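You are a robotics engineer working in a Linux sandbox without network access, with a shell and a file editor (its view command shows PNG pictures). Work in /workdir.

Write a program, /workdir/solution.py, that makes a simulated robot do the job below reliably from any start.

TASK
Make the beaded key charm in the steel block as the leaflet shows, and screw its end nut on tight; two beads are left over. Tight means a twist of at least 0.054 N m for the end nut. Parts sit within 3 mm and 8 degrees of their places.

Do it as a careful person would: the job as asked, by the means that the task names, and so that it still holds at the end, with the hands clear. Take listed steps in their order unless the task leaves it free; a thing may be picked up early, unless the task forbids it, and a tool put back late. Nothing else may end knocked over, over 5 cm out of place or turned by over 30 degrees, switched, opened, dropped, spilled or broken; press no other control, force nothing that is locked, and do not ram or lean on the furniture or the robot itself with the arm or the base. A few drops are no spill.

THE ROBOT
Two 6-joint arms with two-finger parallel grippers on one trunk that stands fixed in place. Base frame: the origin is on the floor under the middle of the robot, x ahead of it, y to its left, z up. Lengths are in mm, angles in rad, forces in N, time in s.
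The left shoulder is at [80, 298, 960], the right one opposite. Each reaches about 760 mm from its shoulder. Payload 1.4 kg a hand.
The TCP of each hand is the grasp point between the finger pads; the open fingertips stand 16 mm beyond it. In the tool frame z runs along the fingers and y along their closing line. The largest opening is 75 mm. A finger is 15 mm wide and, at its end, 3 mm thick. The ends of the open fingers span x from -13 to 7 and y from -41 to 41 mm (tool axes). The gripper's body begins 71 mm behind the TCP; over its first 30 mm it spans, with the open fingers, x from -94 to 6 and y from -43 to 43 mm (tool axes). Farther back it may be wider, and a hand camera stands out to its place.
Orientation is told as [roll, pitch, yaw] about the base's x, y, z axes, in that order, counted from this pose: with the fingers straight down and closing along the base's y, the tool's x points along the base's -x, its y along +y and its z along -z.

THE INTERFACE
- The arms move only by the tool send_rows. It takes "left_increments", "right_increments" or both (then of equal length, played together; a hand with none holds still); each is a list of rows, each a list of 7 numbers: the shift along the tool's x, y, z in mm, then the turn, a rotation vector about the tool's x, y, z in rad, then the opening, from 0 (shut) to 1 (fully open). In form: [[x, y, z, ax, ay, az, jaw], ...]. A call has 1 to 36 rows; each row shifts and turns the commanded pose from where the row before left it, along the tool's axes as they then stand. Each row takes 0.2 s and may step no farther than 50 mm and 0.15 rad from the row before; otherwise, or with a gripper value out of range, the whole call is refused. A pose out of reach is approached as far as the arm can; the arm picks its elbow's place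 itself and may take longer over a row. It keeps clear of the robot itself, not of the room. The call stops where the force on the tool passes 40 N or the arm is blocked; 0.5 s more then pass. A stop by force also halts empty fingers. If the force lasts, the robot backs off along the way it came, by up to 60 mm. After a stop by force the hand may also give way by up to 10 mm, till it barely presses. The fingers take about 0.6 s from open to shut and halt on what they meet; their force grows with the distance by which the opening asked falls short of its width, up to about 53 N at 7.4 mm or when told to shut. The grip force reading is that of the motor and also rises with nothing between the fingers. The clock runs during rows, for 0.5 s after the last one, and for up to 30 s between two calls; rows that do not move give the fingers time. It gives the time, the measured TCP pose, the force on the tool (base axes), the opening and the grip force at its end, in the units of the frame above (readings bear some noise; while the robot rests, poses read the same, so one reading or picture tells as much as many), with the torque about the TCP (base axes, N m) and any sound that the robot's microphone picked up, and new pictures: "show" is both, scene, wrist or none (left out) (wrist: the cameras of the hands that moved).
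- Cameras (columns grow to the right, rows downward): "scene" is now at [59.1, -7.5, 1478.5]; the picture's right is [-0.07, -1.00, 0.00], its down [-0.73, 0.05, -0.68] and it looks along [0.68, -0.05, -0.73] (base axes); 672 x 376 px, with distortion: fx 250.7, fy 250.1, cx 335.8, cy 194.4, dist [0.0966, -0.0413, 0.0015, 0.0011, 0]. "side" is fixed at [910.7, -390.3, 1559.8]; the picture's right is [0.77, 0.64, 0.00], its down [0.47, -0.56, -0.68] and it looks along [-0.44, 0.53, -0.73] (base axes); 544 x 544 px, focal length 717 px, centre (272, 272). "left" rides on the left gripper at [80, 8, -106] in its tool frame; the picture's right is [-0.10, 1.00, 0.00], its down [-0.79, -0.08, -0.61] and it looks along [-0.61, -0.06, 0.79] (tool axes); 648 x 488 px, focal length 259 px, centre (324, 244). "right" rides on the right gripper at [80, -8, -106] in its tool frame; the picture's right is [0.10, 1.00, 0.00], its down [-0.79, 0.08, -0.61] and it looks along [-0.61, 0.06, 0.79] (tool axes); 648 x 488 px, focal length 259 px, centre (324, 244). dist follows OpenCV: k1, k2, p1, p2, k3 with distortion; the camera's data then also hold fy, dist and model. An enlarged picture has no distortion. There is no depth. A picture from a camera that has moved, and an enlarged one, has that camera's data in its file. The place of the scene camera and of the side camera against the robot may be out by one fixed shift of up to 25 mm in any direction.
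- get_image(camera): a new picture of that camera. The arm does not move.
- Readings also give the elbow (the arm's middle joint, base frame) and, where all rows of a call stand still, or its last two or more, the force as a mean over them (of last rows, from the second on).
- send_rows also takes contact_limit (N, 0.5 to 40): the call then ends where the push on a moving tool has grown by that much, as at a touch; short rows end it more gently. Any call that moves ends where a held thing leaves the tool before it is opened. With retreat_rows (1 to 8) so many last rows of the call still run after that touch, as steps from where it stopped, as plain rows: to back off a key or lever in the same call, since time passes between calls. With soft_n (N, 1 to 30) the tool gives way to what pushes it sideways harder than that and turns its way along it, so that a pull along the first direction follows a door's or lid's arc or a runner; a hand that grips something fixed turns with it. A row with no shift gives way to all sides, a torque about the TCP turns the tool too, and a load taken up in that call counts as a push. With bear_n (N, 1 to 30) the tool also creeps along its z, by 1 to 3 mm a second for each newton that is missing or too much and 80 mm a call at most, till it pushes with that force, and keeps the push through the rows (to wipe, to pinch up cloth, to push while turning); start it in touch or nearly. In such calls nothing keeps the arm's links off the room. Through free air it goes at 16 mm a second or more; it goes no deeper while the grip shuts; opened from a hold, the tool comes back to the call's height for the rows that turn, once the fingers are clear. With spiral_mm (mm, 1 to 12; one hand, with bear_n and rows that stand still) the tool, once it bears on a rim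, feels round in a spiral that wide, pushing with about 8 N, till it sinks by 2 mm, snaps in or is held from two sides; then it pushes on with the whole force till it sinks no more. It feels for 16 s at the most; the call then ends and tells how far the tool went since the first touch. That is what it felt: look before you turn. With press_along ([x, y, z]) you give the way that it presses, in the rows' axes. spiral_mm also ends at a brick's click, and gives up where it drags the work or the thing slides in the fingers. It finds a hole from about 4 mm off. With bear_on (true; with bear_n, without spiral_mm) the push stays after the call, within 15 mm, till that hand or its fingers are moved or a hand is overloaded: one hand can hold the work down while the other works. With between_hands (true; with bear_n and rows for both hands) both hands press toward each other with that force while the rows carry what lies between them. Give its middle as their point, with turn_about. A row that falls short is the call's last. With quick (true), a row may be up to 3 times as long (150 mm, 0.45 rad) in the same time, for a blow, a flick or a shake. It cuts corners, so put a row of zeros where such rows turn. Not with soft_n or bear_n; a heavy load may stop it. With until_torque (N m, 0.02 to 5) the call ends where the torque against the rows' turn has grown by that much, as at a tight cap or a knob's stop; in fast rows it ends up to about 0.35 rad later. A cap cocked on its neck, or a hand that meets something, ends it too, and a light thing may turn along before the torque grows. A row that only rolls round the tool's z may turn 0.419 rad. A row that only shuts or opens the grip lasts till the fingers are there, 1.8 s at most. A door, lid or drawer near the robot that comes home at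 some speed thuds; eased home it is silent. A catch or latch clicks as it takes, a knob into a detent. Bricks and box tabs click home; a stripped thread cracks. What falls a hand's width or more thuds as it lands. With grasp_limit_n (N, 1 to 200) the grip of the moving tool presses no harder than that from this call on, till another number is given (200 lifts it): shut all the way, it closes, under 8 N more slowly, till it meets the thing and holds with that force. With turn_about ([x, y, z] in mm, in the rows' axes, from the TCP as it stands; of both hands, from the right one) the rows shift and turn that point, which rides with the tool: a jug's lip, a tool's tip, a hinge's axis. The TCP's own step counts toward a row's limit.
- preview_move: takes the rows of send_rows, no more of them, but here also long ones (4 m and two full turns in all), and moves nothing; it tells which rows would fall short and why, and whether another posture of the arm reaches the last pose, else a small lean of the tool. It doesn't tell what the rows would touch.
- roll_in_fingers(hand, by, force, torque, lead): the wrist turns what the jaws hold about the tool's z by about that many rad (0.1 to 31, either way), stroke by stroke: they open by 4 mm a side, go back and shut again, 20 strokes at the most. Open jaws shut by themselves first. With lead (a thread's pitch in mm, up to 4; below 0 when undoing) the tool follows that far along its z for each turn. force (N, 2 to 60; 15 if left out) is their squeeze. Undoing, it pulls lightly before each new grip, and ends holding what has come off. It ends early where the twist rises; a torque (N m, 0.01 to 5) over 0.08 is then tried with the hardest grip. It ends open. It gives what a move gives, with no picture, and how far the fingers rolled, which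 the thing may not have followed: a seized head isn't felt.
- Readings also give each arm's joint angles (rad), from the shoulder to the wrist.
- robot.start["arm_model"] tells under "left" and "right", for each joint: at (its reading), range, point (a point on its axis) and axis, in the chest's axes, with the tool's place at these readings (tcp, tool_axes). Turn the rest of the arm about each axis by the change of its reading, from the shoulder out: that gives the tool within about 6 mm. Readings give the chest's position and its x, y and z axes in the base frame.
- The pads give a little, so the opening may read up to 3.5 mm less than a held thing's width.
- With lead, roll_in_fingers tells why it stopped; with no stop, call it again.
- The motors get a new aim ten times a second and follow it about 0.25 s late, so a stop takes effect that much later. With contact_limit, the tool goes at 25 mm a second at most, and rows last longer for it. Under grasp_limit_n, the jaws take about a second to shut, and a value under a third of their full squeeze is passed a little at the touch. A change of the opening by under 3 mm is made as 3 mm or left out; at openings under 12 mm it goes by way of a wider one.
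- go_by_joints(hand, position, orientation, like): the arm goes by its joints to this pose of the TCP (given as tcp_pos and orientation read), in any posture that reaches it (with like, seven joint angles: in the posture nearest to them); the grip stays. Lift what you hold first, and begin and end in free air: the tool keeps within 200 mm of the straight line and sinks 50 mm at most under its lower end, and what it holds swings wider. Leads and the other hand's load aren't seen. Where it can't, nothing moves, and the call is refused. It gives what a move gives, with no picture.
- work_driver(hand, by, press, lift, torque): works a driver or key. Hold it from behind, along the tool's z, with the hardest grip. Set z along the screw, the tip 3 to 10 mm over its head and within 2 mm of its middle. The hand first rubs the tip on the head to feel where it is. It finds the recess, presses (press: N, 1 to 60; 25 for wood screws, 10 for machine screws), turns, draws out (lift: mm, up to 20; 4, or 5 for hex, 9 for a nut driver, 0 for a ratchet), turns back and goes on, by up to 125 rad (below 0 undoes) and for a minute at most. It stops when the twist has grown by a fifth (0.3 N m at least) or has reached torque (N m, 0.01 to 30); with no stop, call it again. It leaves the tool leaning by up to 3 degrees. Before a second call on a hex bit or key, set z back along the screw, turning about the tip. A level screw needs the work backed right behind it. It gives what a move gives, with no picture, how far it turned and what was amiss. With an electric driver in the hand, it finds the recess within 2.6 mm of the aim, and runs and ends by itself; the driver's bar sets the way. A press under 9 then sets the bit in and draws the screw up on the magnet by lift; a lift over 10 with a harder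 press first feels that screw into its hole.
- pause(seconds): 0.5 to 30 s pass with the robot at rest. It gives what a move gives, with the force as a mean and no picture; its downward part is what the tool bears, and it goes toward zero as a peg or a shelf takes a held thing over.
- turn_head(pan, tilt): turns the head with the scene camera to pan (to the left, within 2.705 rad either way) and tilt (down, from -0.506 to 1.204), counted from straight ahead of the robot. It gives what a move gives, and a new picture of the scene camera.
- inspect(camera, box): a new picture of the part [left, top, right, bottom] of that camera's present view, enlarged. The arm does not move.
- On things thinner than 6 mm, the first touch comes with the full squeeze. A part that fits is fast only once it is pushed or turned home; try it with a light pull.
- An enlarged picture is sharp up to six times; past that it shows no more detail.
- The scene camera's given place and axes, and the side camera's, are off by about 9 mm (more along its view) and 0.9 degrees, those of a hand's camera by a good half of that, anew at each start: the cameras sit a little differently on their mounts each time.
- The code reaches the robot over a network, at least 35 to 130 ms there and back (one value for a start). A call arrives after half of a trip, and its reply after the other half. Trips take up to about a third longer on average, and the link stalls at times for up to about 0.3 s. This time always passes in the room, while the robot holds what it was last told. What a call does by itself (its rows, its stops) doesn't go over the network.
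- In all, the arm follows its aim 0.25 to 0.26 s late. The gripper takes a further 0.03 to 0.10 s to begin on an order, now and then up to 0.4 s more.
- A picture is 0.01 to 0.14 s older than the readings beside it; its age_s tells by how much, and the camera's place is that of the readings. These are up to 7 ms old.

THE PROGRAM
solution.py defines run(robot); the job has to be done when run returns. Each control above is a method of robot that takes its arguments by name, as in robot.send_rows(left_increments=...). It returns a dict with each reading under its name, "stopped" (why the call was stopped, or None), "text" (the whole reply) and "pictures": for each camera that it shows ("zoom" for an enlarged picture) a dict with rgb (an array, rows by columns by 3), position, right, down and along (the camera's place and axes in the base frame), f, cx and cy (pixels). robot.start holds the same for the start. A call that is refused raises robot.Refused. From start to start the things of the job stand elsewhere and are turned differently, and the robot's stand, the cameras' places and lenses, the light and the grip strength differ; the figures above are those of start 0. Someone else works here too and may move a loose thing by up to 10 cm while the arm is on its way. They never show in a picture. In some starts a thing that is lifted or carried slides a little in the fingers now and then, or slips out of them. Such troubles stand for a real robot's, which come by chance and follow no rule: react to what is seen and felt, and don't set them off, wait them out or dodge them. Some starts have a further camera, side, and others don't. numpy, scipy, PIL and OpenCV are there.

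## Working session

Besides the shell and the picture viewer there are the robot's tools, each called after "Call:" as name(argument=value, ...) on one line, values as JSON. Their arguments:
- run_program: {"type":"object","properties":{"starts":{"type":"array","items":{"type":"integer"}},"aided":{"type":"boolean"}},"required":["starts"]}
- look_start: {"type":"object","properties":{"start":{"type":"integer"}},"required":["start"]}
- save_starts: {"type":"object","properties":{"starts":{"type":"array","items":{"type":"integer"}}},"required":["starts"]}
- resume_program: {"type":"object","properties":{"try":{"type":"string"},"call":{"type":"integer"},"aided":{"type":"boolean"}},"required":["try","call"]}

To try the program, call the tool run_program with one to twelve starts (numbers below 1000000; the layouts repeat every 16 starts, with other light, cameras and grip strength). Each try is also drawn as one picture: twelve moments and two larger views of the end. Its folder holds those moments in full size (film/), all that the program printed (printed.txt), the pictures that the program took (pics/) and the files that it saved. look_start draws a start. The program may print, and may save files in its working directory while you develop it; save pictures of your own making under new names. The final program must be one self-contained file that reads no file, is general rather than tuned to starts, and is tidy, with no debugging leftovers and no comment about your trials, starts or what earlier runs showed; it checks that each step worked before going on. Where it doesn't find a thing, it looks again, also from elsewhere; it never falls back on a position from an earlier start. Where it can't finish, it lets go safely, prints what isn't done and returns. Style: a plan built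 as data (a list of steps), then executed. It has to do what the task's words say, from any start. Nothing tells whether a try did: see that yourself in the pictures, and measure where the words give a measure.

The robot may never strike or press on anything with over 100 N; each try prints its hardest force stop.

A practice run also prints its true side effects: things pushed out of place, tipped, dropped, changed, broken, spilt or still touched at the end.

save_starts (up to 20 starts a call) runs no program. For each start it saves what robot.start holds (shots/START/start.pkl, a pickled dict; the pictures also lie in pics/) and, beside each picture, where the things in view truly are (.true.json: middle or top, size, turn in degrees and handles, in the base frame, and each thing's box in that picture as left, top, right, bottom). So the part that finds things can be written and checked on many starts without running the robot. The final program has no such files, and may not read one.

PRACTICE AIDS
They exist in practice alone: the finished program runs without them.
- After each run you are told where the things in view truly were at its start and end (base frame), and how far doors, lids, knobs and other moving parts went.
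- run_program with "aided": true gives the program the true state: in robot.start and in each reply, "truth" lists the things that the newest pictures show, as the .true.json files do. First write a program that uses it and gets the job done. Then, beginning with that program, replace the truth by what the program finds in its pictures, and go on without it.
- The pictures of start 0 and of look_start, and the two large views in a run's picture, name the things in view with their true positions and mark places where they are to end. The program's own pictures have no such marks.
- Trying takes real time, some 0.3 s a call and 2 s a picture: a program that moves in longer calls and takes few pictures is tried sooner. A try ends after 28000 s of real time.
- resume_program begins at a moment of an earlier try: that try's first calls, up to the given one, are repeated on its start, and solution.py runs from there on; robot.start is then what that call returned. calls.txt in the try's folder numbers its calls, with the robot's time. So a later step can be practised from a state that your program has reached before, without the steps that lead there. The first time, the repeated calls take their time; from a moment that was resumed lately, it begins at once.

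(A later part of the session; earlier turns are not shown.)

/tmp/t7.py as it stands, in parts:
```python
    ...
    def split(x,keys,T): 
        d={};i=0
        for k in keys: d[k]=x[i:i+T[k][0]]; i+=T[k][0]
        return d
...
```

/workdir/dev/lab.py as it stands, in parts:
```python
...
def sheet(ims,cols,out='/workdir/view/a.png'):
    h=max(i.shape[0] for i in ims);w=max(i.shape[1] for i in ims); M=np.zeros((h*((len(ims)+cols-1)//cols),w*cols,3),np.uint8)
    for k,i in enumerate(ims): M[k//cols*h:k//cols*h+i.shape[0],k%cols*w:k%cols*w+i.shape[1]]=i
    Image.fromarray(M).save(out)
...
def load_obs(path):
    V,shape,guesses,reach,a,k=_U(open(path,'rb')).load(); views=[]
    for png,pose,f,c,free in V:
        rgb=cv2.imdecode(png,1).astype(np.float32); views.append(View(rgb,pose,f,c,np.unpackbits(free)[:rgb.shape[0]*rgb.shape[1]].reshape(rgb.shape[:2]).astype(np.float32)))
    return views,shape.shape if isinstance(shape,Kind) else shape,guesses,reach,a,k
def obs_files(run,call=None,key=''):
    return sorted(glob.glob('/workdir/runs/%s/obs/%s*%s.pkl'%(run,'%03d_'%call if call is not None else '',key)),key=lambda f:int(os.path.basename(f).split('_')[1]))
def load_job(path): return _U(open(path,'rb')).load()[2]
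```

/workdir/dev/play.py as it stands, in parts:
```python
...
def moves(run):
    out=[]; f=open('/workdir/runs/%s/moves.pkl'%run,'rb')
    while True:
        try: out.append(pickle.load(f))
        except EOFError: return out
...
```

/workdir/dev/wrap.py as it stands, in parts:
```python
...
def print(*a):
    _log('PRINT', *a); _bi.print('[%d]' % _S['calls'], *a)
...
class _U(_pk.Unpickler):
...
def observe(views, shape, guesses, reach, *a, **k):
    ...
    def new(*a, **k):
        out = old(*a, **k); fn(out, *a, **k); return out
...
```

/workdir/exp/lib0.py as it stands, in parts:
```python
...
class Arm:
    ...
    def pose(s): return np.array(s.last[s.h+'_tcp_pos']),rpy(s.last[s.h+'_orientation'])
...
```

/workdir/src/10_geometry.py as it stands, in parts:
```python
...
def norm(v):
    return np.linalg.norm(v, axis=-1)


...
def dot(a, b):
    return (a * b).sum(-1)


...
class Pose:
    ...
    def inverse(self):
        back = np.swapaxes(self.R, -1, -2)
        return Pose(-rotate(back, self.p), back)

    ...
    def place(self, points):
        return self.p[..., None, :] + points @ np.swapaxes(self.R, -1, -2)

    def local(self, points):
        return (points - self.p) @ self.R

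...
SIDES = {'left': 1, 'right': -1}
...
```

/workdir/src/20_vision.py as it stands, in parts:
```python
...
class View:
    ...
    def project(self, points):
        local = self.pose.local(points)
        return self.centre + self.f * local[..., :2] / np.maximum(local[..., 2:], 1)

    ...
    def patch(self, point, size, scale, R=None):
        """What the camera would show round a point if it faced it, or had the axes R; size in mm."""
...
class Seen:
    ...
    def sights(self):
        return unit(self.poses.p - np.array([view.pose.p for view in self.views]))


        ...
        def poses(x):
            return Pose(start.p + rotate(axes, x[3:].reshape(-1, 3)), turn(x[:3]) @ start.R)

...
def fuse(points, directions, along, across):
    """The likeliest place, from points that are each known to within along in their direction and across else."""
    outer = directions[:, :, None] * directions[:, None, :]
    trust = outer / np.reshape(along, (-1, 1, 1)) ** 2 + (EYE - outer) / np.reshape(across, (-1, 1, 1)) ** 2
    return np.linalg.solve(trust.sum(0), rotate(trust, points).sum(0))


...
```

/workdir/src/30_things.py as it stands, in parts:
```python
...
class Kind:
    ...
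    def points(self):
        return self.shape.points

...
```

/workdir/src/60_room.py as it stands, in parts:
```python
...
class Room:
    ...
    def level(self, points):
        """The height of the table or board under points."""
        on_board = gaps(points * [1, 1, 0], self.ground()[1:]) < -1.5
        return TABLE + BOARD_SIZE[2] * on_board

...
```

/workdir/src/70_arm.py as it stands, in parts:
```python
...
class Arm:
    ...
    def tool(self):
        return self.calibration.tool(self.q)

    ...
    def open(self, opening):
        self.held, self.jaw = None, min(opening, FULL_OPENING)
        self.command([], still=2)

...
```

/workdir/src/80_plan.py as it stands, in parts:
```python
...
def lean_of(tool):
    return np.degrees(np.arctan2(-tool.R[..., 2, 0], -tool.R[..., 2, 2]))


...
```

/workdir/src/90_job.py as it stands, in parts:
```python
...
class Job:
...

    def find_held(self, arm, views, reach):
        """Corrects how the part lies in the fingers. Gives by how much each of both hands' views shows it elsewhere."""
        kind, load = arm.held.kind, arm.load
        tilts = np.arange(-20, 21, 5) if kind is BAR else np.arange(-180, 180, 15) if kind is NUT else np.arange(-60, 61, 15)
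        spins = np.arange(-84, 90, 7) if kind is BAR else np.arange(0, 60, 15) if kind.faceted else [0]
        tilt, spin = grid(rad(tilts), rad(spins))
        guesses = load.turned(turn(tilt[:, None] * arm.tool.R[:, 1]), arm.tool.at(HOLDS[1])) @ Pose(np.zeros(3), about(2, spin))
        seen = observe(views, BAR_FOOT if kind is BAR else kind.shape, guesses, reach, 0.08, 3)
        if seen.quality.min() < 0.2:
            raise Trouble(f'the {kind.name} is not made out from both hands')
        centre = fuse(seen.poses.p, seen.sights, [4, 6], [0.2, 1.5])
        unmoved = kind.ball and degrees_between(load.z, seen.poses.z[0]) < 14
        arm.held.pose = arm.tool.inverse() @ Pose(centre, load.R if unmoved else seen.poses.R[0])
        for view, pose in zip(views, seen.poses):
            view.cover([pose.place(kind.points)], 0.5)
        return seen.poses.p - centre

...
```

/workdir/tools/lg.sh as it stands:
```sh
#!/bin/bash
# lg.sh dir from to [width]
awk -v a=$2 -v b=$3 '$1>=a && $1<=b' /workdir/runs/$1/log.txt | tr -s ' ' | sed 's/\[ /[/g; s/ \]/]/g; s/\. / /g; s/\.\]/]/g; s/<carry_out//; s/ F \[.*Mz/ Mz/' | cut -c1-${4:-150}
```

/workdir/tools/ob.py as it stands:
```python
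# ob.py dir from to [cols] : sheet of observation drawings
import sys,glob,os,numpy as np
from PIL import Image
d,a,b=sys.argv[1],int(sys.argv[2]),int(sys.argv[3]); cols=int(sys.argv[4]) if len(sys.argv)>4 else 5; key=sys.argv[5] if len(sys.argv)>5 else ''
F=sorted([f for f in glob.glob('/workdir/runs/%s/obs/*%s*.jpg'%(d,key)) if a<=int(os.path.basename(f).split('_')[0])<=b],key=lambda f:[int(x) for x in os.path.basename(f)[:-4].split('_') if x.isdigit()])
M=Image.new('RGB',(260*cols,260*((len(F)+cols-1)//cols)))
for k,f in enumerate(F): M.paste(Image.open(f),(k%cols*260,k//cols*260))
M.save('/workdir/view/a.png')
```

View /workdir/view/a.png

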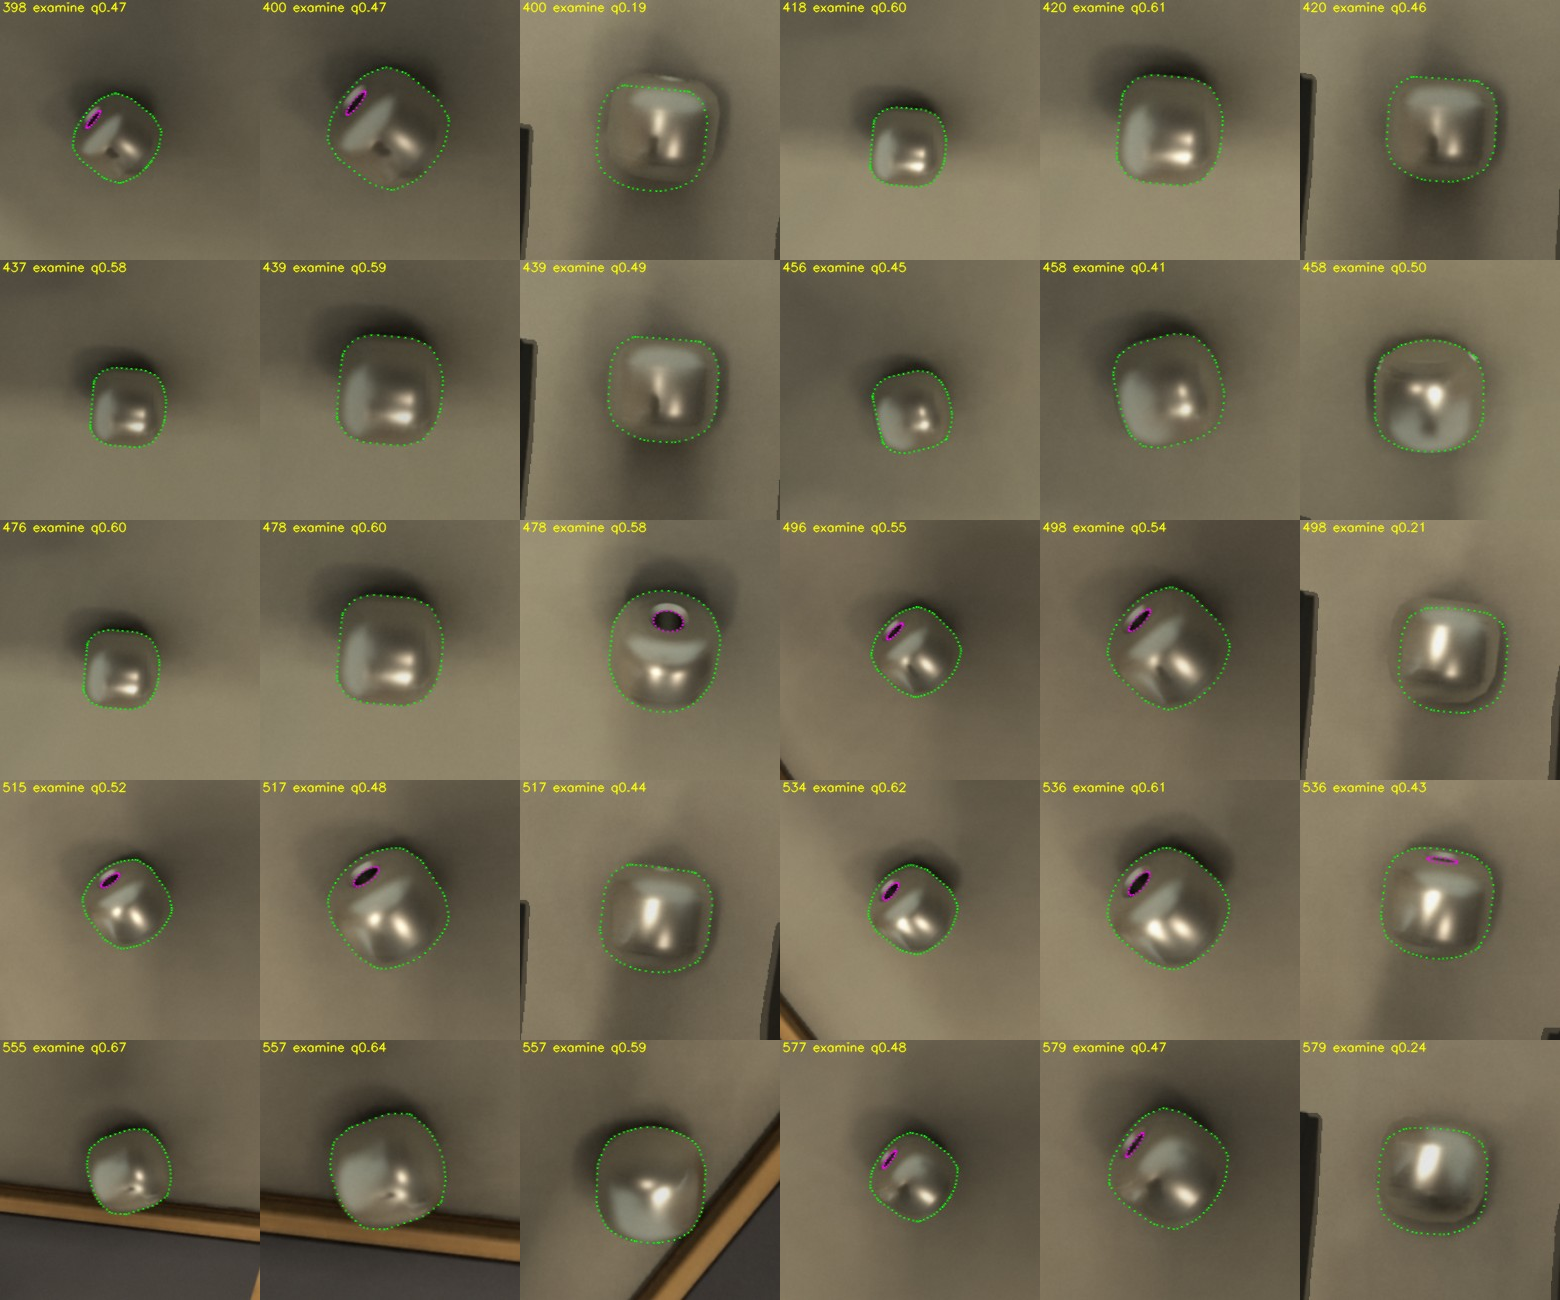

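```bash
cd /workdir; cat > dev/blocked.py <<'E'
exec(open('/workdir/dev/play.py').read().split("if __name__")[0])
for run in sys.argv[1:]:
    M=moves(run); cps=sorted(glob.glob('/workdir/runs/%s/cp_*.pkl'%run),key=lambda f:int(f.split('cp_')[1][:-4])); job=load_job(cps[2]); A={a.side:a for a in job.arms}
    print(run)
    for m,n in zip(M,M[1:]):
        if 'creep' in m[1] and 'pick_up' in m[1] and 'creep' not in n[1]:
            a=A[m[0]]; t=a.calibration.tool(m[5]); lag=a.calibration.tool(m[3][-1]).p-t.p
            pts=t.place(np.array([(x,y,16) for x in (-5.5,6) for y in (-16,16)])); h=(pts[:,2]-job.room.level(pts)).min()
            if h<8: print('  ',m[0][0],t.p.round(),'lean %.0f roll %.0f'%(lean_of(t),np.degrees(t.R[2,1])),'low %.1f'%h,'ground',job.room.level(pts).max(),'lag %.1f'%lag[2],'BLOCKED' if lag[2]<-2.5 else '')
E
python dev/blocked.py 026_start2 026_start3 026_start12 026_start5
```

```text
026_start2
   l [562. 199. 764.] lean 45 roll 0 low 2.4 ground 746.0 lag -4.5 BLOCKED
   l [468. 216. 764.] lean 45 roll -0 low 2.4 ground 746.0 lag -0.9 
   r [ 465. -135.  765.] lean 19 roll 0 low 5.6 ground 746.0 lag -6.2 BLOCKED
   r [ 431. -294.  758.] lean 46 roll -0 low 2.3 ground 740.0 lag -4.4 BLOCKED
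   l [509. 178. 764.] lean 37 roll -0 low 1.4 ground 746.0 lag 0.8 
   l [592. 263. 758.] lean 45 roll -0 low 2.3 ground 740.0 lag -4.3 BLOCKED
   l [470. 251. 764.] lean 54 roll -0 low 3.7 ground 746.0 lag -4.0 BLOCKED
   r [ 493. -248.  762.] lean -10 roll -0 low 5.4 ground 740.0 lag -0.6 
   r [ 546. -261.  758.] lean 52 roll 0 low 3.3 ground 740.0 lag -0.4 
   r [ 437. -292.  762.] lean -29 roll -0 low 5.8 ground 740.0 lag -5.2 BLOCKED
   r [ 436. -292.  762.] lean -30 roll 0 low 5.1 ground 740.0 lag -4.1 BLOCKED
   r [ 437. -299.  761.] lean -6 roll -0 low 4.6 ground 740.0 lag -7.4 BLOCKED
   r [ 436. -304.  761.] lean 30 roll 0 low 3.7 ground 740.0 lag -5.7 BLOCKED
   r [ 429. -128.  762.] lean -27 roll 0 low 5.3 ground 740.0 lag -5.5 BLOCKED
   r [ 431. -132.  762.] lean -11 roll -0 low 4.8 ground 740.0 lag -4.1 BLOCKED
   r [ 463. -123.  763.] lean 6 roll 10 low 4.0 ground 746.0 lag -4.5 BLOCKED
   r [ 424. -126.  761.] lean -32 roll 0 low 4.4 ground 740.0 lag -6.2 BLOCKED
026_start3
   r [ 389. -262.  766.] lean 22 roll -0 low 2.9 ground 746.0 lag -4.7 BLOCKED
   l [366. 175. 760.] lean 30 roll -0 low 3.0 ground 740.0 lag -5.3 BLOCKED
   r [ 368. -174.  762.] lean 30 roll 0 low 5.0 ground 740.0 lag -6.3 BLOCKED
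   l [407.  72. 760.] lean 15 roll -0 low 3.0 ground 740.0 lag 0.7 
   l [535. 243. 760.] lean 30 roll -0 low 2.7 ground 740.0 lag 0.7 
   l [397. 258. 760.] lean -37 roll 0 low 4.1 ground 740.0 lag -5.4 BLOCKED
   l [476. 165. 765.] lean 30 roll 0 low 2.4 ground 746.0 lag -4.6 BLOCKED
   r [ 473. -310.  756.] lean 52 roll -0 low 1.7 ground 740.0 lag 0.4 
   r [ 414. -309.  761.] lean -20 roll -0 low 4.5 ground 740.0 lag -5.8 BLOCKED
   r [ 415. -307.  761.] lean -22 roll -0 low 4.6 ground 740.0 lag -6.1 BLOCKED
   r [ 411. -307.  761.] lean -21 roll -0 low 4.4 ground 740.0 lag -6.4 BLOCKED
   r [ 411. -312.  760.] lean 0 roll 0 low 3.6 ground 740.0 lag -5.1 BLOCKED
   r [ 411. -314.  760.] lean 0 roll -0 low 3.7 ground 740.0 lag -5.1 BLOCKED
   r [ 411. -314.  759.] lean 0 roll 0 low 3.4 ground 740.0 lag -4.9 BLOCKED
   r [ 411. -313.  760.] lean -2 roll 0 low 3.9 ground 740.0 lag -4.8 BLOCKED
   r [ 412. -311.  761.] lean -20 roll -0 low 4.4 ground 740.0 lag -6.7 BLOCKED
   r [ 412. -317.  760.] lean 17 roll -0 low 2.9 ground 740.0 lag -0.8 
   r [340. -95. 762.] lean -27 roll -0 low 5.4 ground 740.0 lag -4.1 BLOCKED
   r [342. -90. 762.] lean -28 roll 0 low 5.4 ground 740.0 lag -4.9 BLOCKED
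026_start12
   l [536. 234. 764.] lean 30 roll -0 low 1.5 ground 746.0 lag -0.4 
   l [460. 243. 766.] lean 30 roll 0 low 2.7 ground 746.0 lag -0.8 
   r [408. -93. 760.] lean -8 roll -0 low 3.4 ground 740.0 lag -5.1 BLOCKED
   l [485. 181. 763.] lean 28 roll -4 low 4.7 ground 740.0 lag 0.6 
   l [575. 311. 759.] lean 38 roll -0 low 2.5 ground 740.0 lag -4.4 BLOCKED
   l [480. 340. 761.] lean 30 roll -0 low 3.7 ground 740.0 lag -1.3 
   r [ 418. -169.  763.] lean -8 roll -0 low 6.1 ground 740.0 lag -4.0 BLOCKED
   l [ 408. -171.  762.] lean -37 roll 0 low 5.8 ground 740.0 lag -6.3 BLOCKED
   r [ 411. -168.  757.] lean 46 roll -0 low 1.6 ground 740.0 lag -3.8 BLOCKED
   r [ 375. -156.  760.] lean -31 roll -0 low 3.8 ground 740.0 lag -6.3 BLOCKED
   r [ 600. -118.  757.] lean 45 roll 0 low 1.1 ground 740.0 lag -3.3 BLOCKED
026_start5
   r [ 409. -143.  758.] lean 45 roll 0 low 2.3 ground 740.0 lag -1.9 
   l [501. 248. 766.] lean 30 roll 0 low 3.0 ground 746.0 lag -0.4 
   r [460. -57. 766.] lean 38 roll -0 low 3.2 ground 746.0 lag -4.7 BLOCKED
   l [454. 191. 766.] lean 22 roll 0 low 2.6 ground 746.0 lag -1.3 
   l [556. 359. 760.] lean 30 roll -0 low 2.8 ground 740.0 lag -2.5 BLOCKED
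   l [478. 353. 758.] lean 38 roll 0 low 1.8 ground 740.0 lag -4.0 BLOCKED
   l [553. 260. 760.] lean 33 roll 0 low 2.8 ground 740.0 lag -1.0 
   r [410. -51. 760.] lean 1 roll 0 low 3.8 ground 740.0 lag -5.8 BLOCKED
   r [ 406. -227.  762.] lean -28 roll -0 low 4.7 ground 740.0 lag -4.5 BLOCKED
   r [ 404. -228.  761.] lean -23 roll -0 low 4.1 ground 740.0 lag -6.9 BLOCKED
   r [ 404. -237.  759.] lean 1 roll -0 low 2.9 ground 740.0 lag -5.6 BLOCKED
   r [ 402. -240.  760.] lean -14 roll -0 low 3.5 ground 740.0 lag -5.0 BLOCKED
   r [ 373. -146.  760.] lean -5 roll -0 low 3.5 ground 740.0 lag -4.6 BLOCKED
```

```bash
cd /workdir; cat > dev/fing.py <<'E'
exec(open('/workdir/dev/play.py').read().split("if __name__")[0])
ims=[]
for run in sys.argv[1:]:
    cps=sorted(glob.glob('/workdir/runs/%s/cp_*.pkl'%run),key=lambda f:int(f.split('cp_')[1][:-4])); job=load_job(cps[2]); n=0
    F=[f for f in obs_files(run,None,'find_held')]
    for f in F[3::4][:4]:
        views,shape,g,reach,a,k=load_obs(f); s=observe(views,shape,g,reach,*a,**k)
        c=fuse(s.poses.p,s.sights,[4,6],[.2,1.5])
        arm=min(job.arms,key=lambda a:-SIDES[a.side]*(views[0].pose.p-views[1].pose.p)[1]); tool=views[0].pose@arm.calibration.eye.inverse()
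        off=s.poses.p[1]-c; v=views[1]; v.free[:]=1; w=v.patch(s.poses.p[1],56,7); z=380/w.rgb.shape[0]
        im=cv2.resize(np.clip(w.rgb*1.6,0,255).astype(np.uint8),None,fx=z,fy=z,interpolation=cv2.INTER_CUBIC)
        half=norm(shape.points[:,:2]).max()-.5
        for sd in (1,-1):
            P=np.array([(-17.5,0,0),(-5.6,0,16),(6,0,16),(7,0,0)])+[0,sd*(half+1.5),0]
            cv2.polylines(im,[(w.project(tool.place(P)+off)*z).astype(np.int32)],False,(0,255,0) if sd*tool.local(v.pose.p)[1]>0 else (255,0,0),1)
        cv2.putText(im,'%s %s'%(np.round(tool.local(c),1),np.round([dot(s.poses.p[i]-c,s.sights[i]) for i in (0,1)],1)),(2,11),0,.4,(255,255,0),1); ims.append(im)
sheet(ims,4)
E
python dev/fing.py 026_start2 026_start3 026_start5
```

```text
(no output)
```

View /workdir/view/a.png

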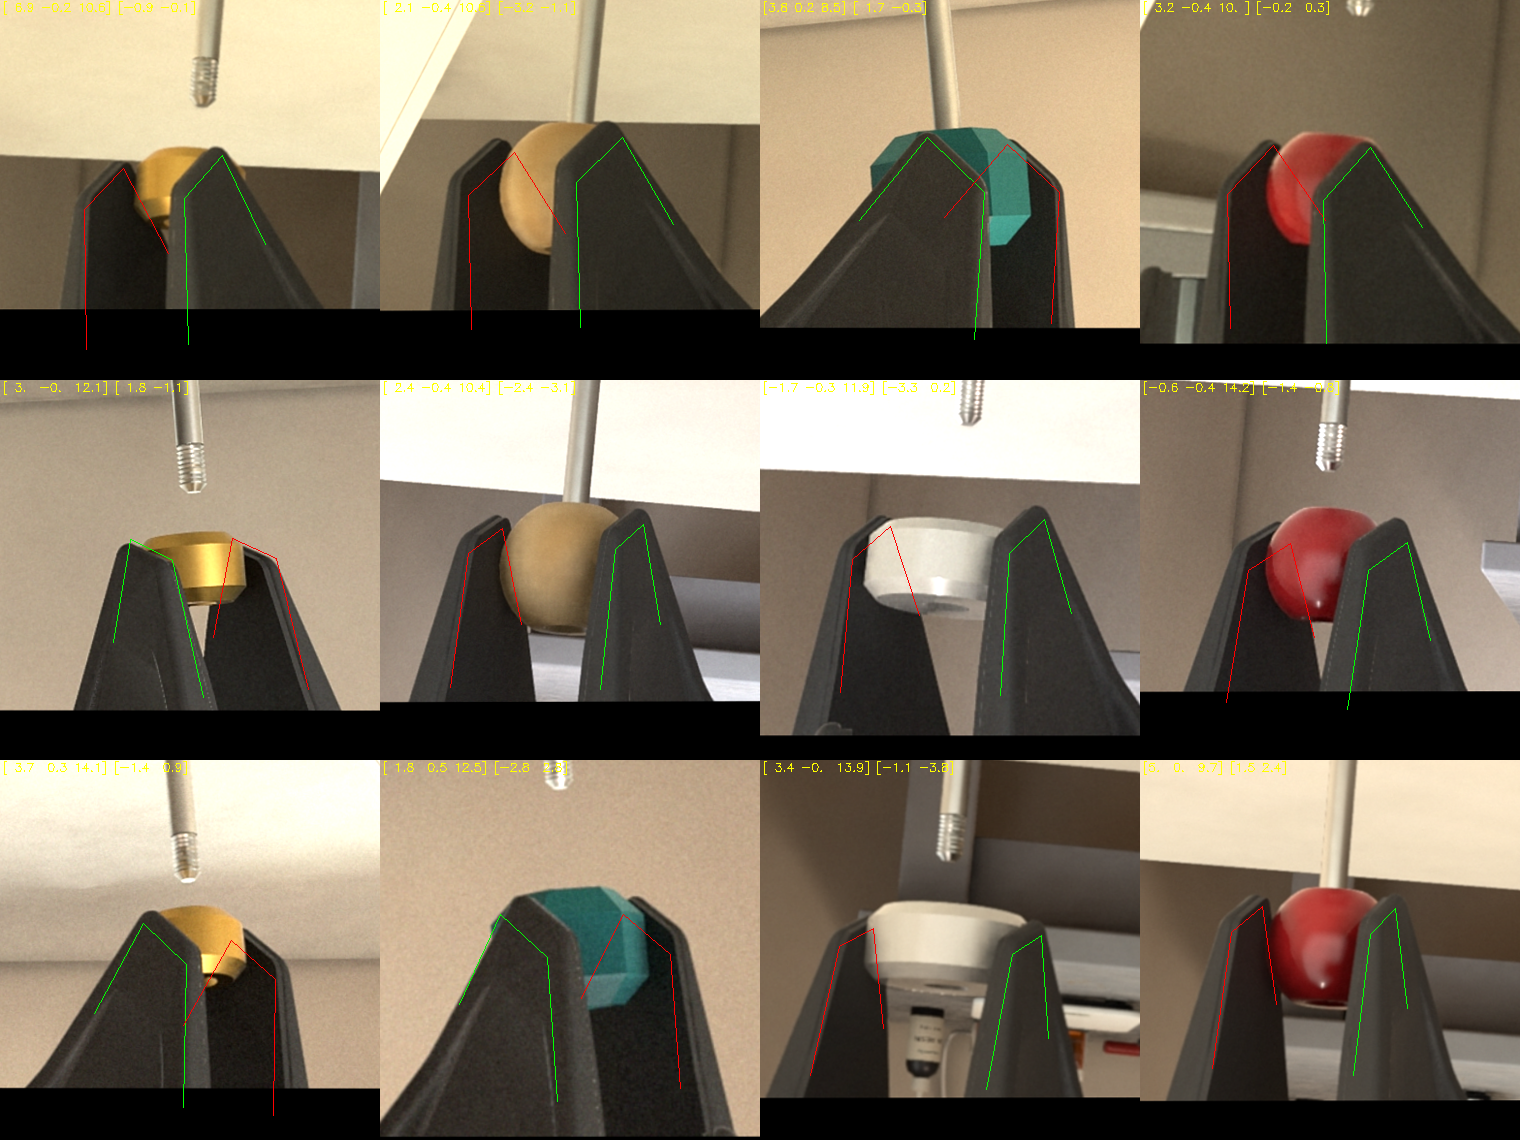

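```bash
cd /workdir; tools/lg.sh 026_start3 325 530 175 | grep "grip\|part \|hold\|PRINT\|close\|open<put\|on_rod" | grep -v CHECK | cut -c1-140 | head -64; python tools/ob.py 026_start3 325 415 6
```

```text
 327 381 grip right end nut cost 6.9 yl 2 45 hold [2 0 12.5] [70.7 0 70.7] open 29 cpu 1.8
 329 388 part end nut [483.1 -309.8 747.5] tilt 180 TRUE [-11.1 -1.2 -0.5] tilt 180 yaw -70.0
 329 388 grip right end nut cost 7.2 yl -7 45 hold [2 -0 12.5] [70.7 -0 70.7] open 29 cpu 1.3
 331 391 part end nut [482.7 -309.4 747.7] tilt 180 TRUE [-10.7 -1.6 -0.7] tilt 180 yaw -70.0
 331 391 grip right end nut cost 7.0 yl 10 53 hold [2 0 12.5] [79.3 0 60.9] open 29 cpu 1.4
 338 400 r close<pick_up<take 0 at [475.2 -310.9 756.9] yl 10 53 lag [-1 -0.1 -0.2] [0.1 0 0] o 15.0 16 Mz 0.00
 345 411 r open<put_down<take 0 at [414.9 -322.2 761.9] yl -89 -30 lag [-2.8 0.1 -6.4] [-0.1 0.2 0.2] o 27.9 0 Mz 0.03
 346 412 grip right end nut cost 3.1 yl 90 -22 hold [1 0 11] [-96.6 0 -25.9] open 29 cpu 0.1
 348 418 part end nut [413.6 -315 748.5] tilt 86 TRUE [-10.6 -1 -1.5] tilt 90 yaw 179.0
 348 418 grip right end nut cost 2.4 yl 92 -18 hold [1 0 11] [-92.4 0 -38.3] open 29 cpu 0.1
 350 421 part end nut [413.2 -313.4 748.6] tilt 88 TRUE [-10.2 -2.6 -1.6] tilt 90 yaw 179.0
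 350 421 grip right end nut cost 2.3 yl 90 -20 hold [1 0 11] [-92.4 0 -38.3] open 29 cpu 0.1
 357 428 r close<pick_up<take 0 at [413.8 -308.6 761.6] yl 90 -21 lag [-0.6 0 -5.9] [0.6 0.1 0.1] o 14.4 17 Mz -0.03
 363 442 hold [3.5 -0 10.3] [93.4 -0.6 35.6] target [-1.6 -5 112.8] load [-1.9 -1.8 22.7] yaw -119.6 apart 133
 363 442 PRINT start the end nut: the end nut lies wrongly in the fingers
 369 453 r open<put_down<take 0 at [413.6 -319.7 761.4] yl -89 -16 lag [-1.5 -0.3 -6.1] [-0.7 0.6 0.3] o 27.4 0 Mz 0.03
 379 462 grip right end nut cost 2.2 yl -92 -33 hold [2 0 12.5] [-79.3 -0 -60.9] open 29 cpu 0.1
 381 469 part end nut [413.3 -315.1 748.6] tilt 74 TRUE [-10.3 -2.9 -1.6] tilt 90 yaw -1.0
 381 469 grip right end nut cost 2.1 yl -100 -29 hold [1 0 11] [-70.7 -0 -70.7] open 29 cpu 0.1
 383 472 part end nut [410.6 -315.1 749.3] tilt 100 TRUE [-7.6 -2.9 -2.3] tilt 90 yaw -1.0
 383 472 grip right end nut cost 4.8 yl 85 -25 hold [1 -0 11] [-96.6 0 -25.9] open 29 cpu 0.1
 385 479 part end nut [414.6 -312.6 748.7] tilt 90 TRUE [-11.6 -5.4 -1.7] tilt 90 yaw -1.0
 385 479 grip right end nut cost 2.9 yl 88 -22 hold [1 0 11] [-92.4 0 -38.3] open 29 cpu 0.1
 392 486 r close<pick_up<take 0 at [414.8 -308.1 761.5] yl 88 -23 lag [-0 0.6 -6.1] [0.5 -0 0.2] o 14.4 12 Mz 0.00
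 397 496 hold [2.9 0.1 15.5] [-95.8 3.6 -28.6] target [2.3 -4.3 112.5] load [-1 4.8 19.8] yaw -80.7 apart 133
 401 498 hold [2.2 0.2 16.6] [-96.2 4.4 -26.8] target [3.4 -5.2 112.1] load [-1.4 1.6 15.8] yaw -81.1 apart 135
 404 500 hold [2 0.2 16.8] [-96.4 4.7 -26.2] target [2.8 -4.6 112.1] load [1.9 -1 16.2] yaw -81.6 apart 136
 407 503 PRINT start the end nut: the end nut does not go in its place
 412 516 hold [4.2 0.1 14.9] [95.2 -0.2 30.7] target [-2.8 -3 112.1] load [1.6 -0.6 21.3] yaw -148.5 apart 127
 412 516 PRINT start the end nut: the end nut lies wrongly in the fingers
 418 526 r open<put_down<take 0 at [414.4 -322.3 763.3] yl -89 -15 lag [-2.3 0.4 -3.3] [-0.2 0.6 -0] o 27.6 0 Mz -0.01
 428 536 grip right end nut cost 5.6 yl -1 -5 hold [-0 0 9] [86.6 -0 50] open 29 cpu 1.1
 430 544 part end nut [410.4 -312 748] tilt 88 TRUE [-10.4 -3 -1] tilt 90 yaw -180.0
 430 544 grip right end nut cost 5.1 yl 91 -21 hold [1 0 11] [-92.4 0 -38.3] open 29 cpu 0.1
 432 550 part end nut [410.7 -311.9 748.2] tilt 88 TRUE [-10.7 -3.1 -1.2] tilt 90 yaw -180.0
 432 550 grip right end nut cost 4.2 yl 90 -21 hold [1 0 11] [-92.4 0 -38.3] open 29 cpu 0.1
 440 557 PRINT start the end nut: the fingers missed the end nut
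 453 575 grip right end nut cost 5.6 yl -1 -5 hold [-0 -0 9] [86.6 -0 50] open 29 cpu 1.1
 455 583 part end nut [410.4 -311.8 748.1] tilt 88 TRUE [-10.4 -3.2 -1.1] tilt 90 yaw -180.0
 455 583 grip right end nut cost 6.5 yl -89 -2 hold [-0 -0 9] [100 -0 0] open 29 cpu 2.1
 457 588 part end nut [410.3 -312 748.2] tilt 90 TRUE [-10.3 -3 -1.2] tilt 90 yaw -180.0
 457 588 grip right end nut cost 5.6 yl -90 0 hold [-0 0 9] [100 -0 -0] open 29 cpu 1.8
 464 597 r close<pick_up<take 0 at [408.3 -312 759.6] yl -90 0 lag [2 0 -4.9] [-0.1 -0.4 0.1] o 14.4 18 Mz -0.01
 470 602 r open<put_down<take 0 at [411.8 -313.5 760.4] yl -90 -0 lag [0.3 -0.4 0.9] [-0.1 -0.1 0.1] o 27.4 0 Mz 0.02
 471 604 grip right end nut cost 5.5 yl -90 -0 hold [0 0 9] [100 -0 0] open 29 cpu 1.6
 473 608 part end nut [411.9 -314.3 748] tilt 90 TRUE [-9.9 -2.7 -1] tilt 90 yaw 180.0
 473 608 grip right end nut cost 5.5 yl -90 0 hold [0 0 9] [100 -0 0] open 29 cpu 1.8
 475 612 part end nut [411.2 -314.6 748.4] tilt 91 TRUE [-9.2 -2.4 -1.4] tilt 90 yaw 180.0
 475 612 grip right end nut cost 5.5 yl -90 1 hold [-0 -0 9] [100 -0 0] open 29 cpu 2.1
 483 622 r close<pick_up<take 0 at [410.1 -313.6 759.7] yl -91 0 lag [1.1 -1 -4.9] [-0.2 -0.4 -0.1] o 14.6 10 Mz 0.02
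 490 629 r open<put_down<take 0 at [412.6 -313 760.1] yl -90 0 lag [-0.5 -0 -0.9] [0.2 0.4 -0] o 27.6 0 Mz 0.00
 491 630 grip right end nut cost 5.5 yl -90 0 hold [0 0 9] [100 -0 0] open 29 cpu 1.5
 493 634 part end nut [412.2 -313.7 748.1] tilt 89 TRUE [-10.2 -3.3 -1.1] tilt 90 yaw -180.0
 493 634 grip right end nut cost 5.6 yl -90 -1 hold [0 0 9] [100 -0 0] open 29 cpu 1.7
 495 638 part end nut [411.7 -314 748.2] tilt 90 TRUE [-9.7 -3 -1.2] tilt 90 yaw -180.0
 495 638 grip right end nut cost 5.6 yl -90 0 hold [0 -0 9] [100 -0 -0] open 29 cpu 1.8
 502 647 r close<pick_up<take 0 at [410.7 -313.7 759.5] yl -90 -0 lag [1 -0.3 -4.9] [-0.2 -0.4 0] o 14.4 18 Mz 0.02
 508 653 r open<put_down<take 0 at [411.4 -313.4 760.8] yl -90 0 lag [0.7 -0.3 0.5] [0.2 -0.4 -0.1] o 27.4 0 Mz 0.05
 509 654 grip right end nut cost 5.5 yl -90 0 hold [0 0 9] [100 -0 0] open 29 cpu 1.6
 511 658 part end nut [411.9 -312.9 748] tilt 89 TRUE [-10.9 -3.1 -1] tilt 90 yaw -180.0
 511 658 grip right end nut cost 5.6 yl -89 -1 hold [0 0 9] [100 -0 0] open 29 cpu 1.6
 513 663 part end nut [410 -312.8 749] tilt 88 TRUE [-9 -3.2 -2] tilt 90 yaw -180.0
 513 663 grip right end nut cost 5.6 yl -88 -2 hold [0 0 9] [100 -0 0] open 29 cpu 2.0
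 521 672 r close<pick_up<take 0 at [409 -313.1 760] yl -89 -2 lag [1 0 -4.7] [-0.1 -0.4 -0.2] o 14.4 18 Mz -0.03
```

View /workdir/view/a.png

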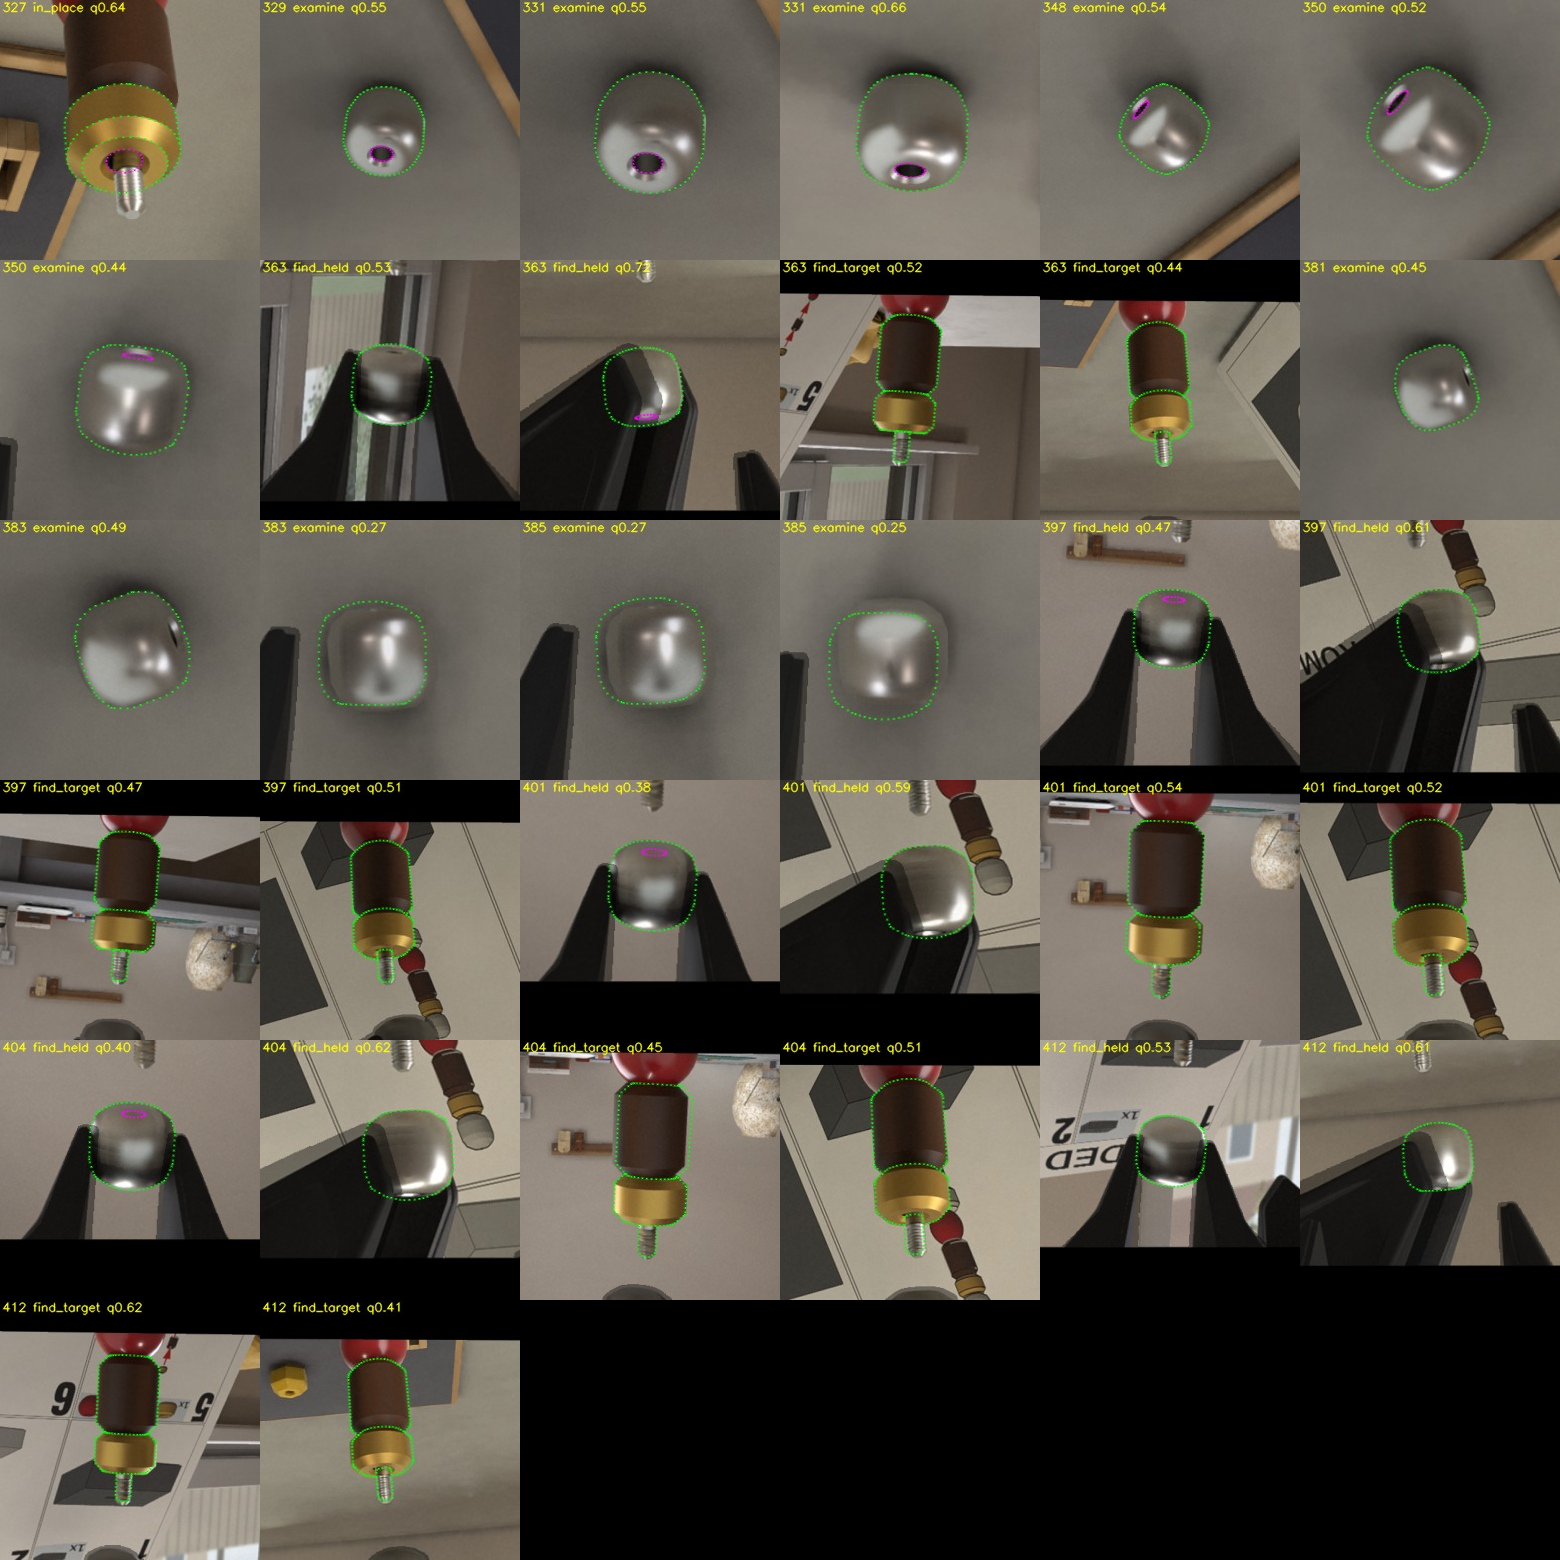

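```bash
cd /workdir; f(){ tools/lg.sh $1 $2 $3 150 | grep -v "colour\|CHECK\|travel\|heights"; }; f 026_start2 172 180; echo; f 026_start2 291 291;  f 026_start2 300 311; echo; f 026_start3 224 231; echo; f 026_start12 368 376; grep -h "nut \[" runs/026_start{5,12}/log.txt | grep sink
python - <<'E'
import glob,os
from PIL import Image
F=[]
for r,calls in (('026_start2',(174,179,291,306,311)),('026_start3',(230,)),('026_start12',(375,))):
    for c in calls: F+=sorted(glob.glob('/workdir/runs/%s/obs/%03d_*.jpg'%(r,c)))
M=Image.new('RGB',(260*6,260*((len(F)+5)//6)))
for k,f in enumerate(F): M.paste(Image.open(f),(k%6*260,k//6*260))
M.save('/workdir/view/a.png')
E
```

```text
 173 258 obs find_held q [51 67] shift [-0.6 -0.9 1.1] [-2.6 -0.2 -1.4] z [-0.4 0.1 100]
 173 258 obs find_target q [61] shift [-0.6 -1.6 0.6] z [-0.2 0.6 100]
 173 258 obs find_target q [56] shift [1.1 -3.2 -0.7] z [-0.5 1.4 100]
 173 258 hold [2.9 0.3 9.8] [-71.4 -0.3 -70] target [-1.3 -0 115.5] load [0.9 -0.6 25.5] yaw 39.7 apart 127
 174 259 r settle<line_up 1 at [565.2 11.7 910.8] yl 67 46 lag [-0.7 0 -1.9] [0 -0.1 0.1] o 22.3 8 Mz 0.00
 175 260 r settle<line_up 1 at [564.6 11.5 909.1] yl 68 46 lag [-0.1 0.2 -0.2] [-0.1 -0 -0.2] o 22.3 9 Mz -0.05
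 177 260 obs find_held q [54 67] shift [0 0 0.1] [-2.1 1.1 -3.2] z [-1.1 -0.2 100]
 177 260 obs find_target q [60] shift [-0.3 -0.8 0.9] z [-0.4 -0.3 100]
 177 260 obs find_target q [61] shift [1.2 -3.2 -1.1] z [-0.4 1.7 100]
 177 260 hold [2.7 0.3 10] [-71.5 -0.2 -69.9] target [-0.7 -0.2 116.1] load [-0.6 0.4 16.1] yaw 40.0 apart 128
 178 261 r creep<thread 1 at [565.3 11.2 906.1] yl 67 46 lag [-0.2 -0.1 -0.8] [0 -0 0.1] o 22.3 8 Mz -0.03
 179 262 r creep<thread 1 at [565.6 11.7 906.1] yl 68 46 lag [-0.5 -0.6 -4.2] [-0 0.3 -0.3] o 22.3 8 Mz -0.03
 180 263 r withdraw<thread 1 at [565.2 11 928] yl 68 46 lag [-0.2 -0 -1.4] [0.1 -0.2 -0] o 22.3 9 Mz 0.06
 180 263 PRINT thread the teal faceted bead: the teal faceted bead does not go in its place

 291 386 obs find_held q [74 16] shift [-1.9 3 1.1] [-0.3 0.4 8.7] z [-0.6 0.5 100]
 291 386 PRINT thread the walnut barrel bead: the walnut barrel bead is not made out from both hands
 300 395 l creep<thread 1 at [564.6 13.6 900.1] yl -22 54 lag [0.2 1.4 -1.5] [0 0.1 0.1] o 14.8 11 Mz -0.02
 301 396 l creep<thread 1 at [564.1 14.6 895.1] yl -22 53 lag [0.7 0.4 0] [-0.1 -0 0] o 14.8 11 Mz -0.03
 302 396 l creep<thread 1 at [564.4 15.1 891.5] yl -22 54 lag [0.4 0 0.1] [-0 0 0] o 14.8 11 Mz 0.01
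 303 397 l creep<thread 1 at [565 14.8 890.1] yl -22 54 lag [-0.1 0.4 -2] [0.1 0.2 0.1] o 14.8 11 Mz -0.01
 304 398 l creep<thread 1 at [564.8 15.2 885.5] yl -22 54 lag [0 0 -0.9] [-0 0 -0] o 14.8 11 Mz 0.01
 306 398 obs find_held q [74 25] shift [-3.5 1.6 0.3] [-5.8 0.1 0.2] z [-1.6 -1.7 100]
 306 398 obs find_target q [31] shift [1.9 -0.4 -0.8] z [0.3 -4 99.9]
 306 398 obs find_target q [46] shift [1.8 0.2 2.4] z [-0.7 -4.4 99.9]
 306 398 hold [6.5 -0.1 0.7] [-79.9 -0.4 -60.1] target [1.1 -2.9 114.1] load [-7.2 2.9 -2.3] yaw -109.9 apart 116
 306 398 on_rod False
 307 400 l withdraw<thread 1 at [564.6 14.9 921.8] yl -22 53 lag [0.1 -0.5 0.7] [-0.1 -0.1 0] o 14.8 11 Mz 0.01
 307 400 PRINT thread the walnut barrel bead: the walnut barrel bead does not go in its place
 311 406 obs find_held q [71 15] shift [0.2 -2.1 -0.2] [3.6 -1 8.7] z [-0.2 0.1 100]
 311 406 PRINT thread the walnut barrel bead: the walnut barrel bead is not made out from both hands

 224 281 l settle<line_up 1 at [467.5 -30 907.4] yl -66 27 lag [0.6 -0.5 0.7] [-0 -0.2 -0] o 18.1 9 Mz -0.10
 226 281 obs find_held q [59 37] shift [-0.5 1.2 0.7] [3.2 -0.4 2.8] z [3.9 -20.3 97.8]
 226 281 obs find_target q [53] shift [-1.1 2.3 2.6] z [1.1 -5 99.9]
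 226 281 obs find_target q [70] shift [0.5 3.2 -0.1] z [-1.1 -6.5 99.8]
 226 281 hold [-0.3 -0.4 13.8] [-50.2 -0.2 -86.5] target [-1.8 -5.1 111.3] load [-0.2 -2 15.9] yaw -70.2 apart 126
 227 282 l creep<thread 1 at [467.6 -28.9 902.5] yl -66 28 lag [-0.1 0.5 2.1] [0 -0.2 0.2] o 18.1 8 Mz 0.05
 228 283 l creep<thread 1 at [467.5 -28.5 900.9] yl -66 28 lag [-0 0.3 0.2] [-0.2 0 -0.1] o 18.1 9 Mz -0.01
 229 283 l creep<thread 1 at [469.4 -30.5 900.8] yl -66 29 lag [-1.8 2.4 -3.2] [0.8 0.7 0.1] o 18.1 9 Mz 0.04
 230 284 l creep<thread 1 at [469.9 -30.5 901] yl -66 29 lag [-2.3 2.6 -6.8] [0.5 0.9 0.1] o 18.1 10 Mz -0.03
 231 286 l withdraw<thread 1 at [466 -27.5 926.6] yl -66 28 lag [1.1 -1.8 -2.3] [-0.2 -0.5 -0] o 18.1 10 Mz 0.01
 231 286 PRINT thread the round red bead: the round red bead does not go in its place

 368 458 r settle<line_up 1 at [505 58 899.5] yl 64 61 lag [1.4 -0 2.1] [0.4 0.1 -0.1] o 15.6 9 Mz -0.03
 369 458 r settle<line_up 1 at [505.4 57.5 900.5] yl 63 61 lag [1 0.5 1.1] [0.2 0.1 -0] o 15.6 9 Mz 0.00
 371 458 obs find_held q [51 68] shift [-0.5 -3.9 -0.2] [-0.4 1.3 -0.9] z [-1 -2.4 100]
 371 458 obs find_target q [66] shift [0.2 0.5 -0.2] z [-1.7 -4.9 99.9]
 371 458 obs find_target q [53] shift [-0.7 0.5 0.4] z [0.5 0.5 100]
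 371 458 hold [0.7 1.9 15] [-86.2 1.6 -50.7] target [0.5 -5.1 113.3] load [-1.8 -0.3 11.5] yaw 49.7 apart 135
 372 460 r creep<thread 1 at [507.9 57.1 898.5] yl 63 62 lag [-0.5 0.1 -0.4] [0.1 0.3 -0.2] o 15.6 8 Mz 0.02
 373 460 r creep<thread 1 at [508.5 57.2 894.8] yl 63 62 lag [-1.1 0.2 -0.2] [0.1 0.1 0.1] o 15.6 9 Mz 0.00
 374 461 r creep<thread 1 at [508.9 57.1 893.3] yl 63 62 lag [-1.6 0.5 -2.2] [-0.1 0.3 0.1] o 15.6 9 Mz -0.07
 375 462 r creep<thread 1 at [509.9 59.3 893.1] yl 63 63 lag [-2.6 -1.6 -5.5] [-0.5 0.8 -0.1] o 15.6 9 Mz -0.06
 376 463 r withdraw<thread 1 at [507.8 56 918.3] yl 63 61 lag [-0.3 0.3 0.5] [0.2 -0.2 0] o 15.6 8 Mz -0.03
 376 463 PRINT thread the brass spacer bead: the brass spacer bead does not go in its place
 497   644   nut [-2.2 -1.5  1.3] to sink 4.8
 591   922   nut [-2.8 -2.3 -2.1] to sink 0.5
 455   561   nut [-1.5 -0.5  0.7] to sink 4.8
 558   821   nut [-1.7 -1.6 -2.6] to sink 0.6
```

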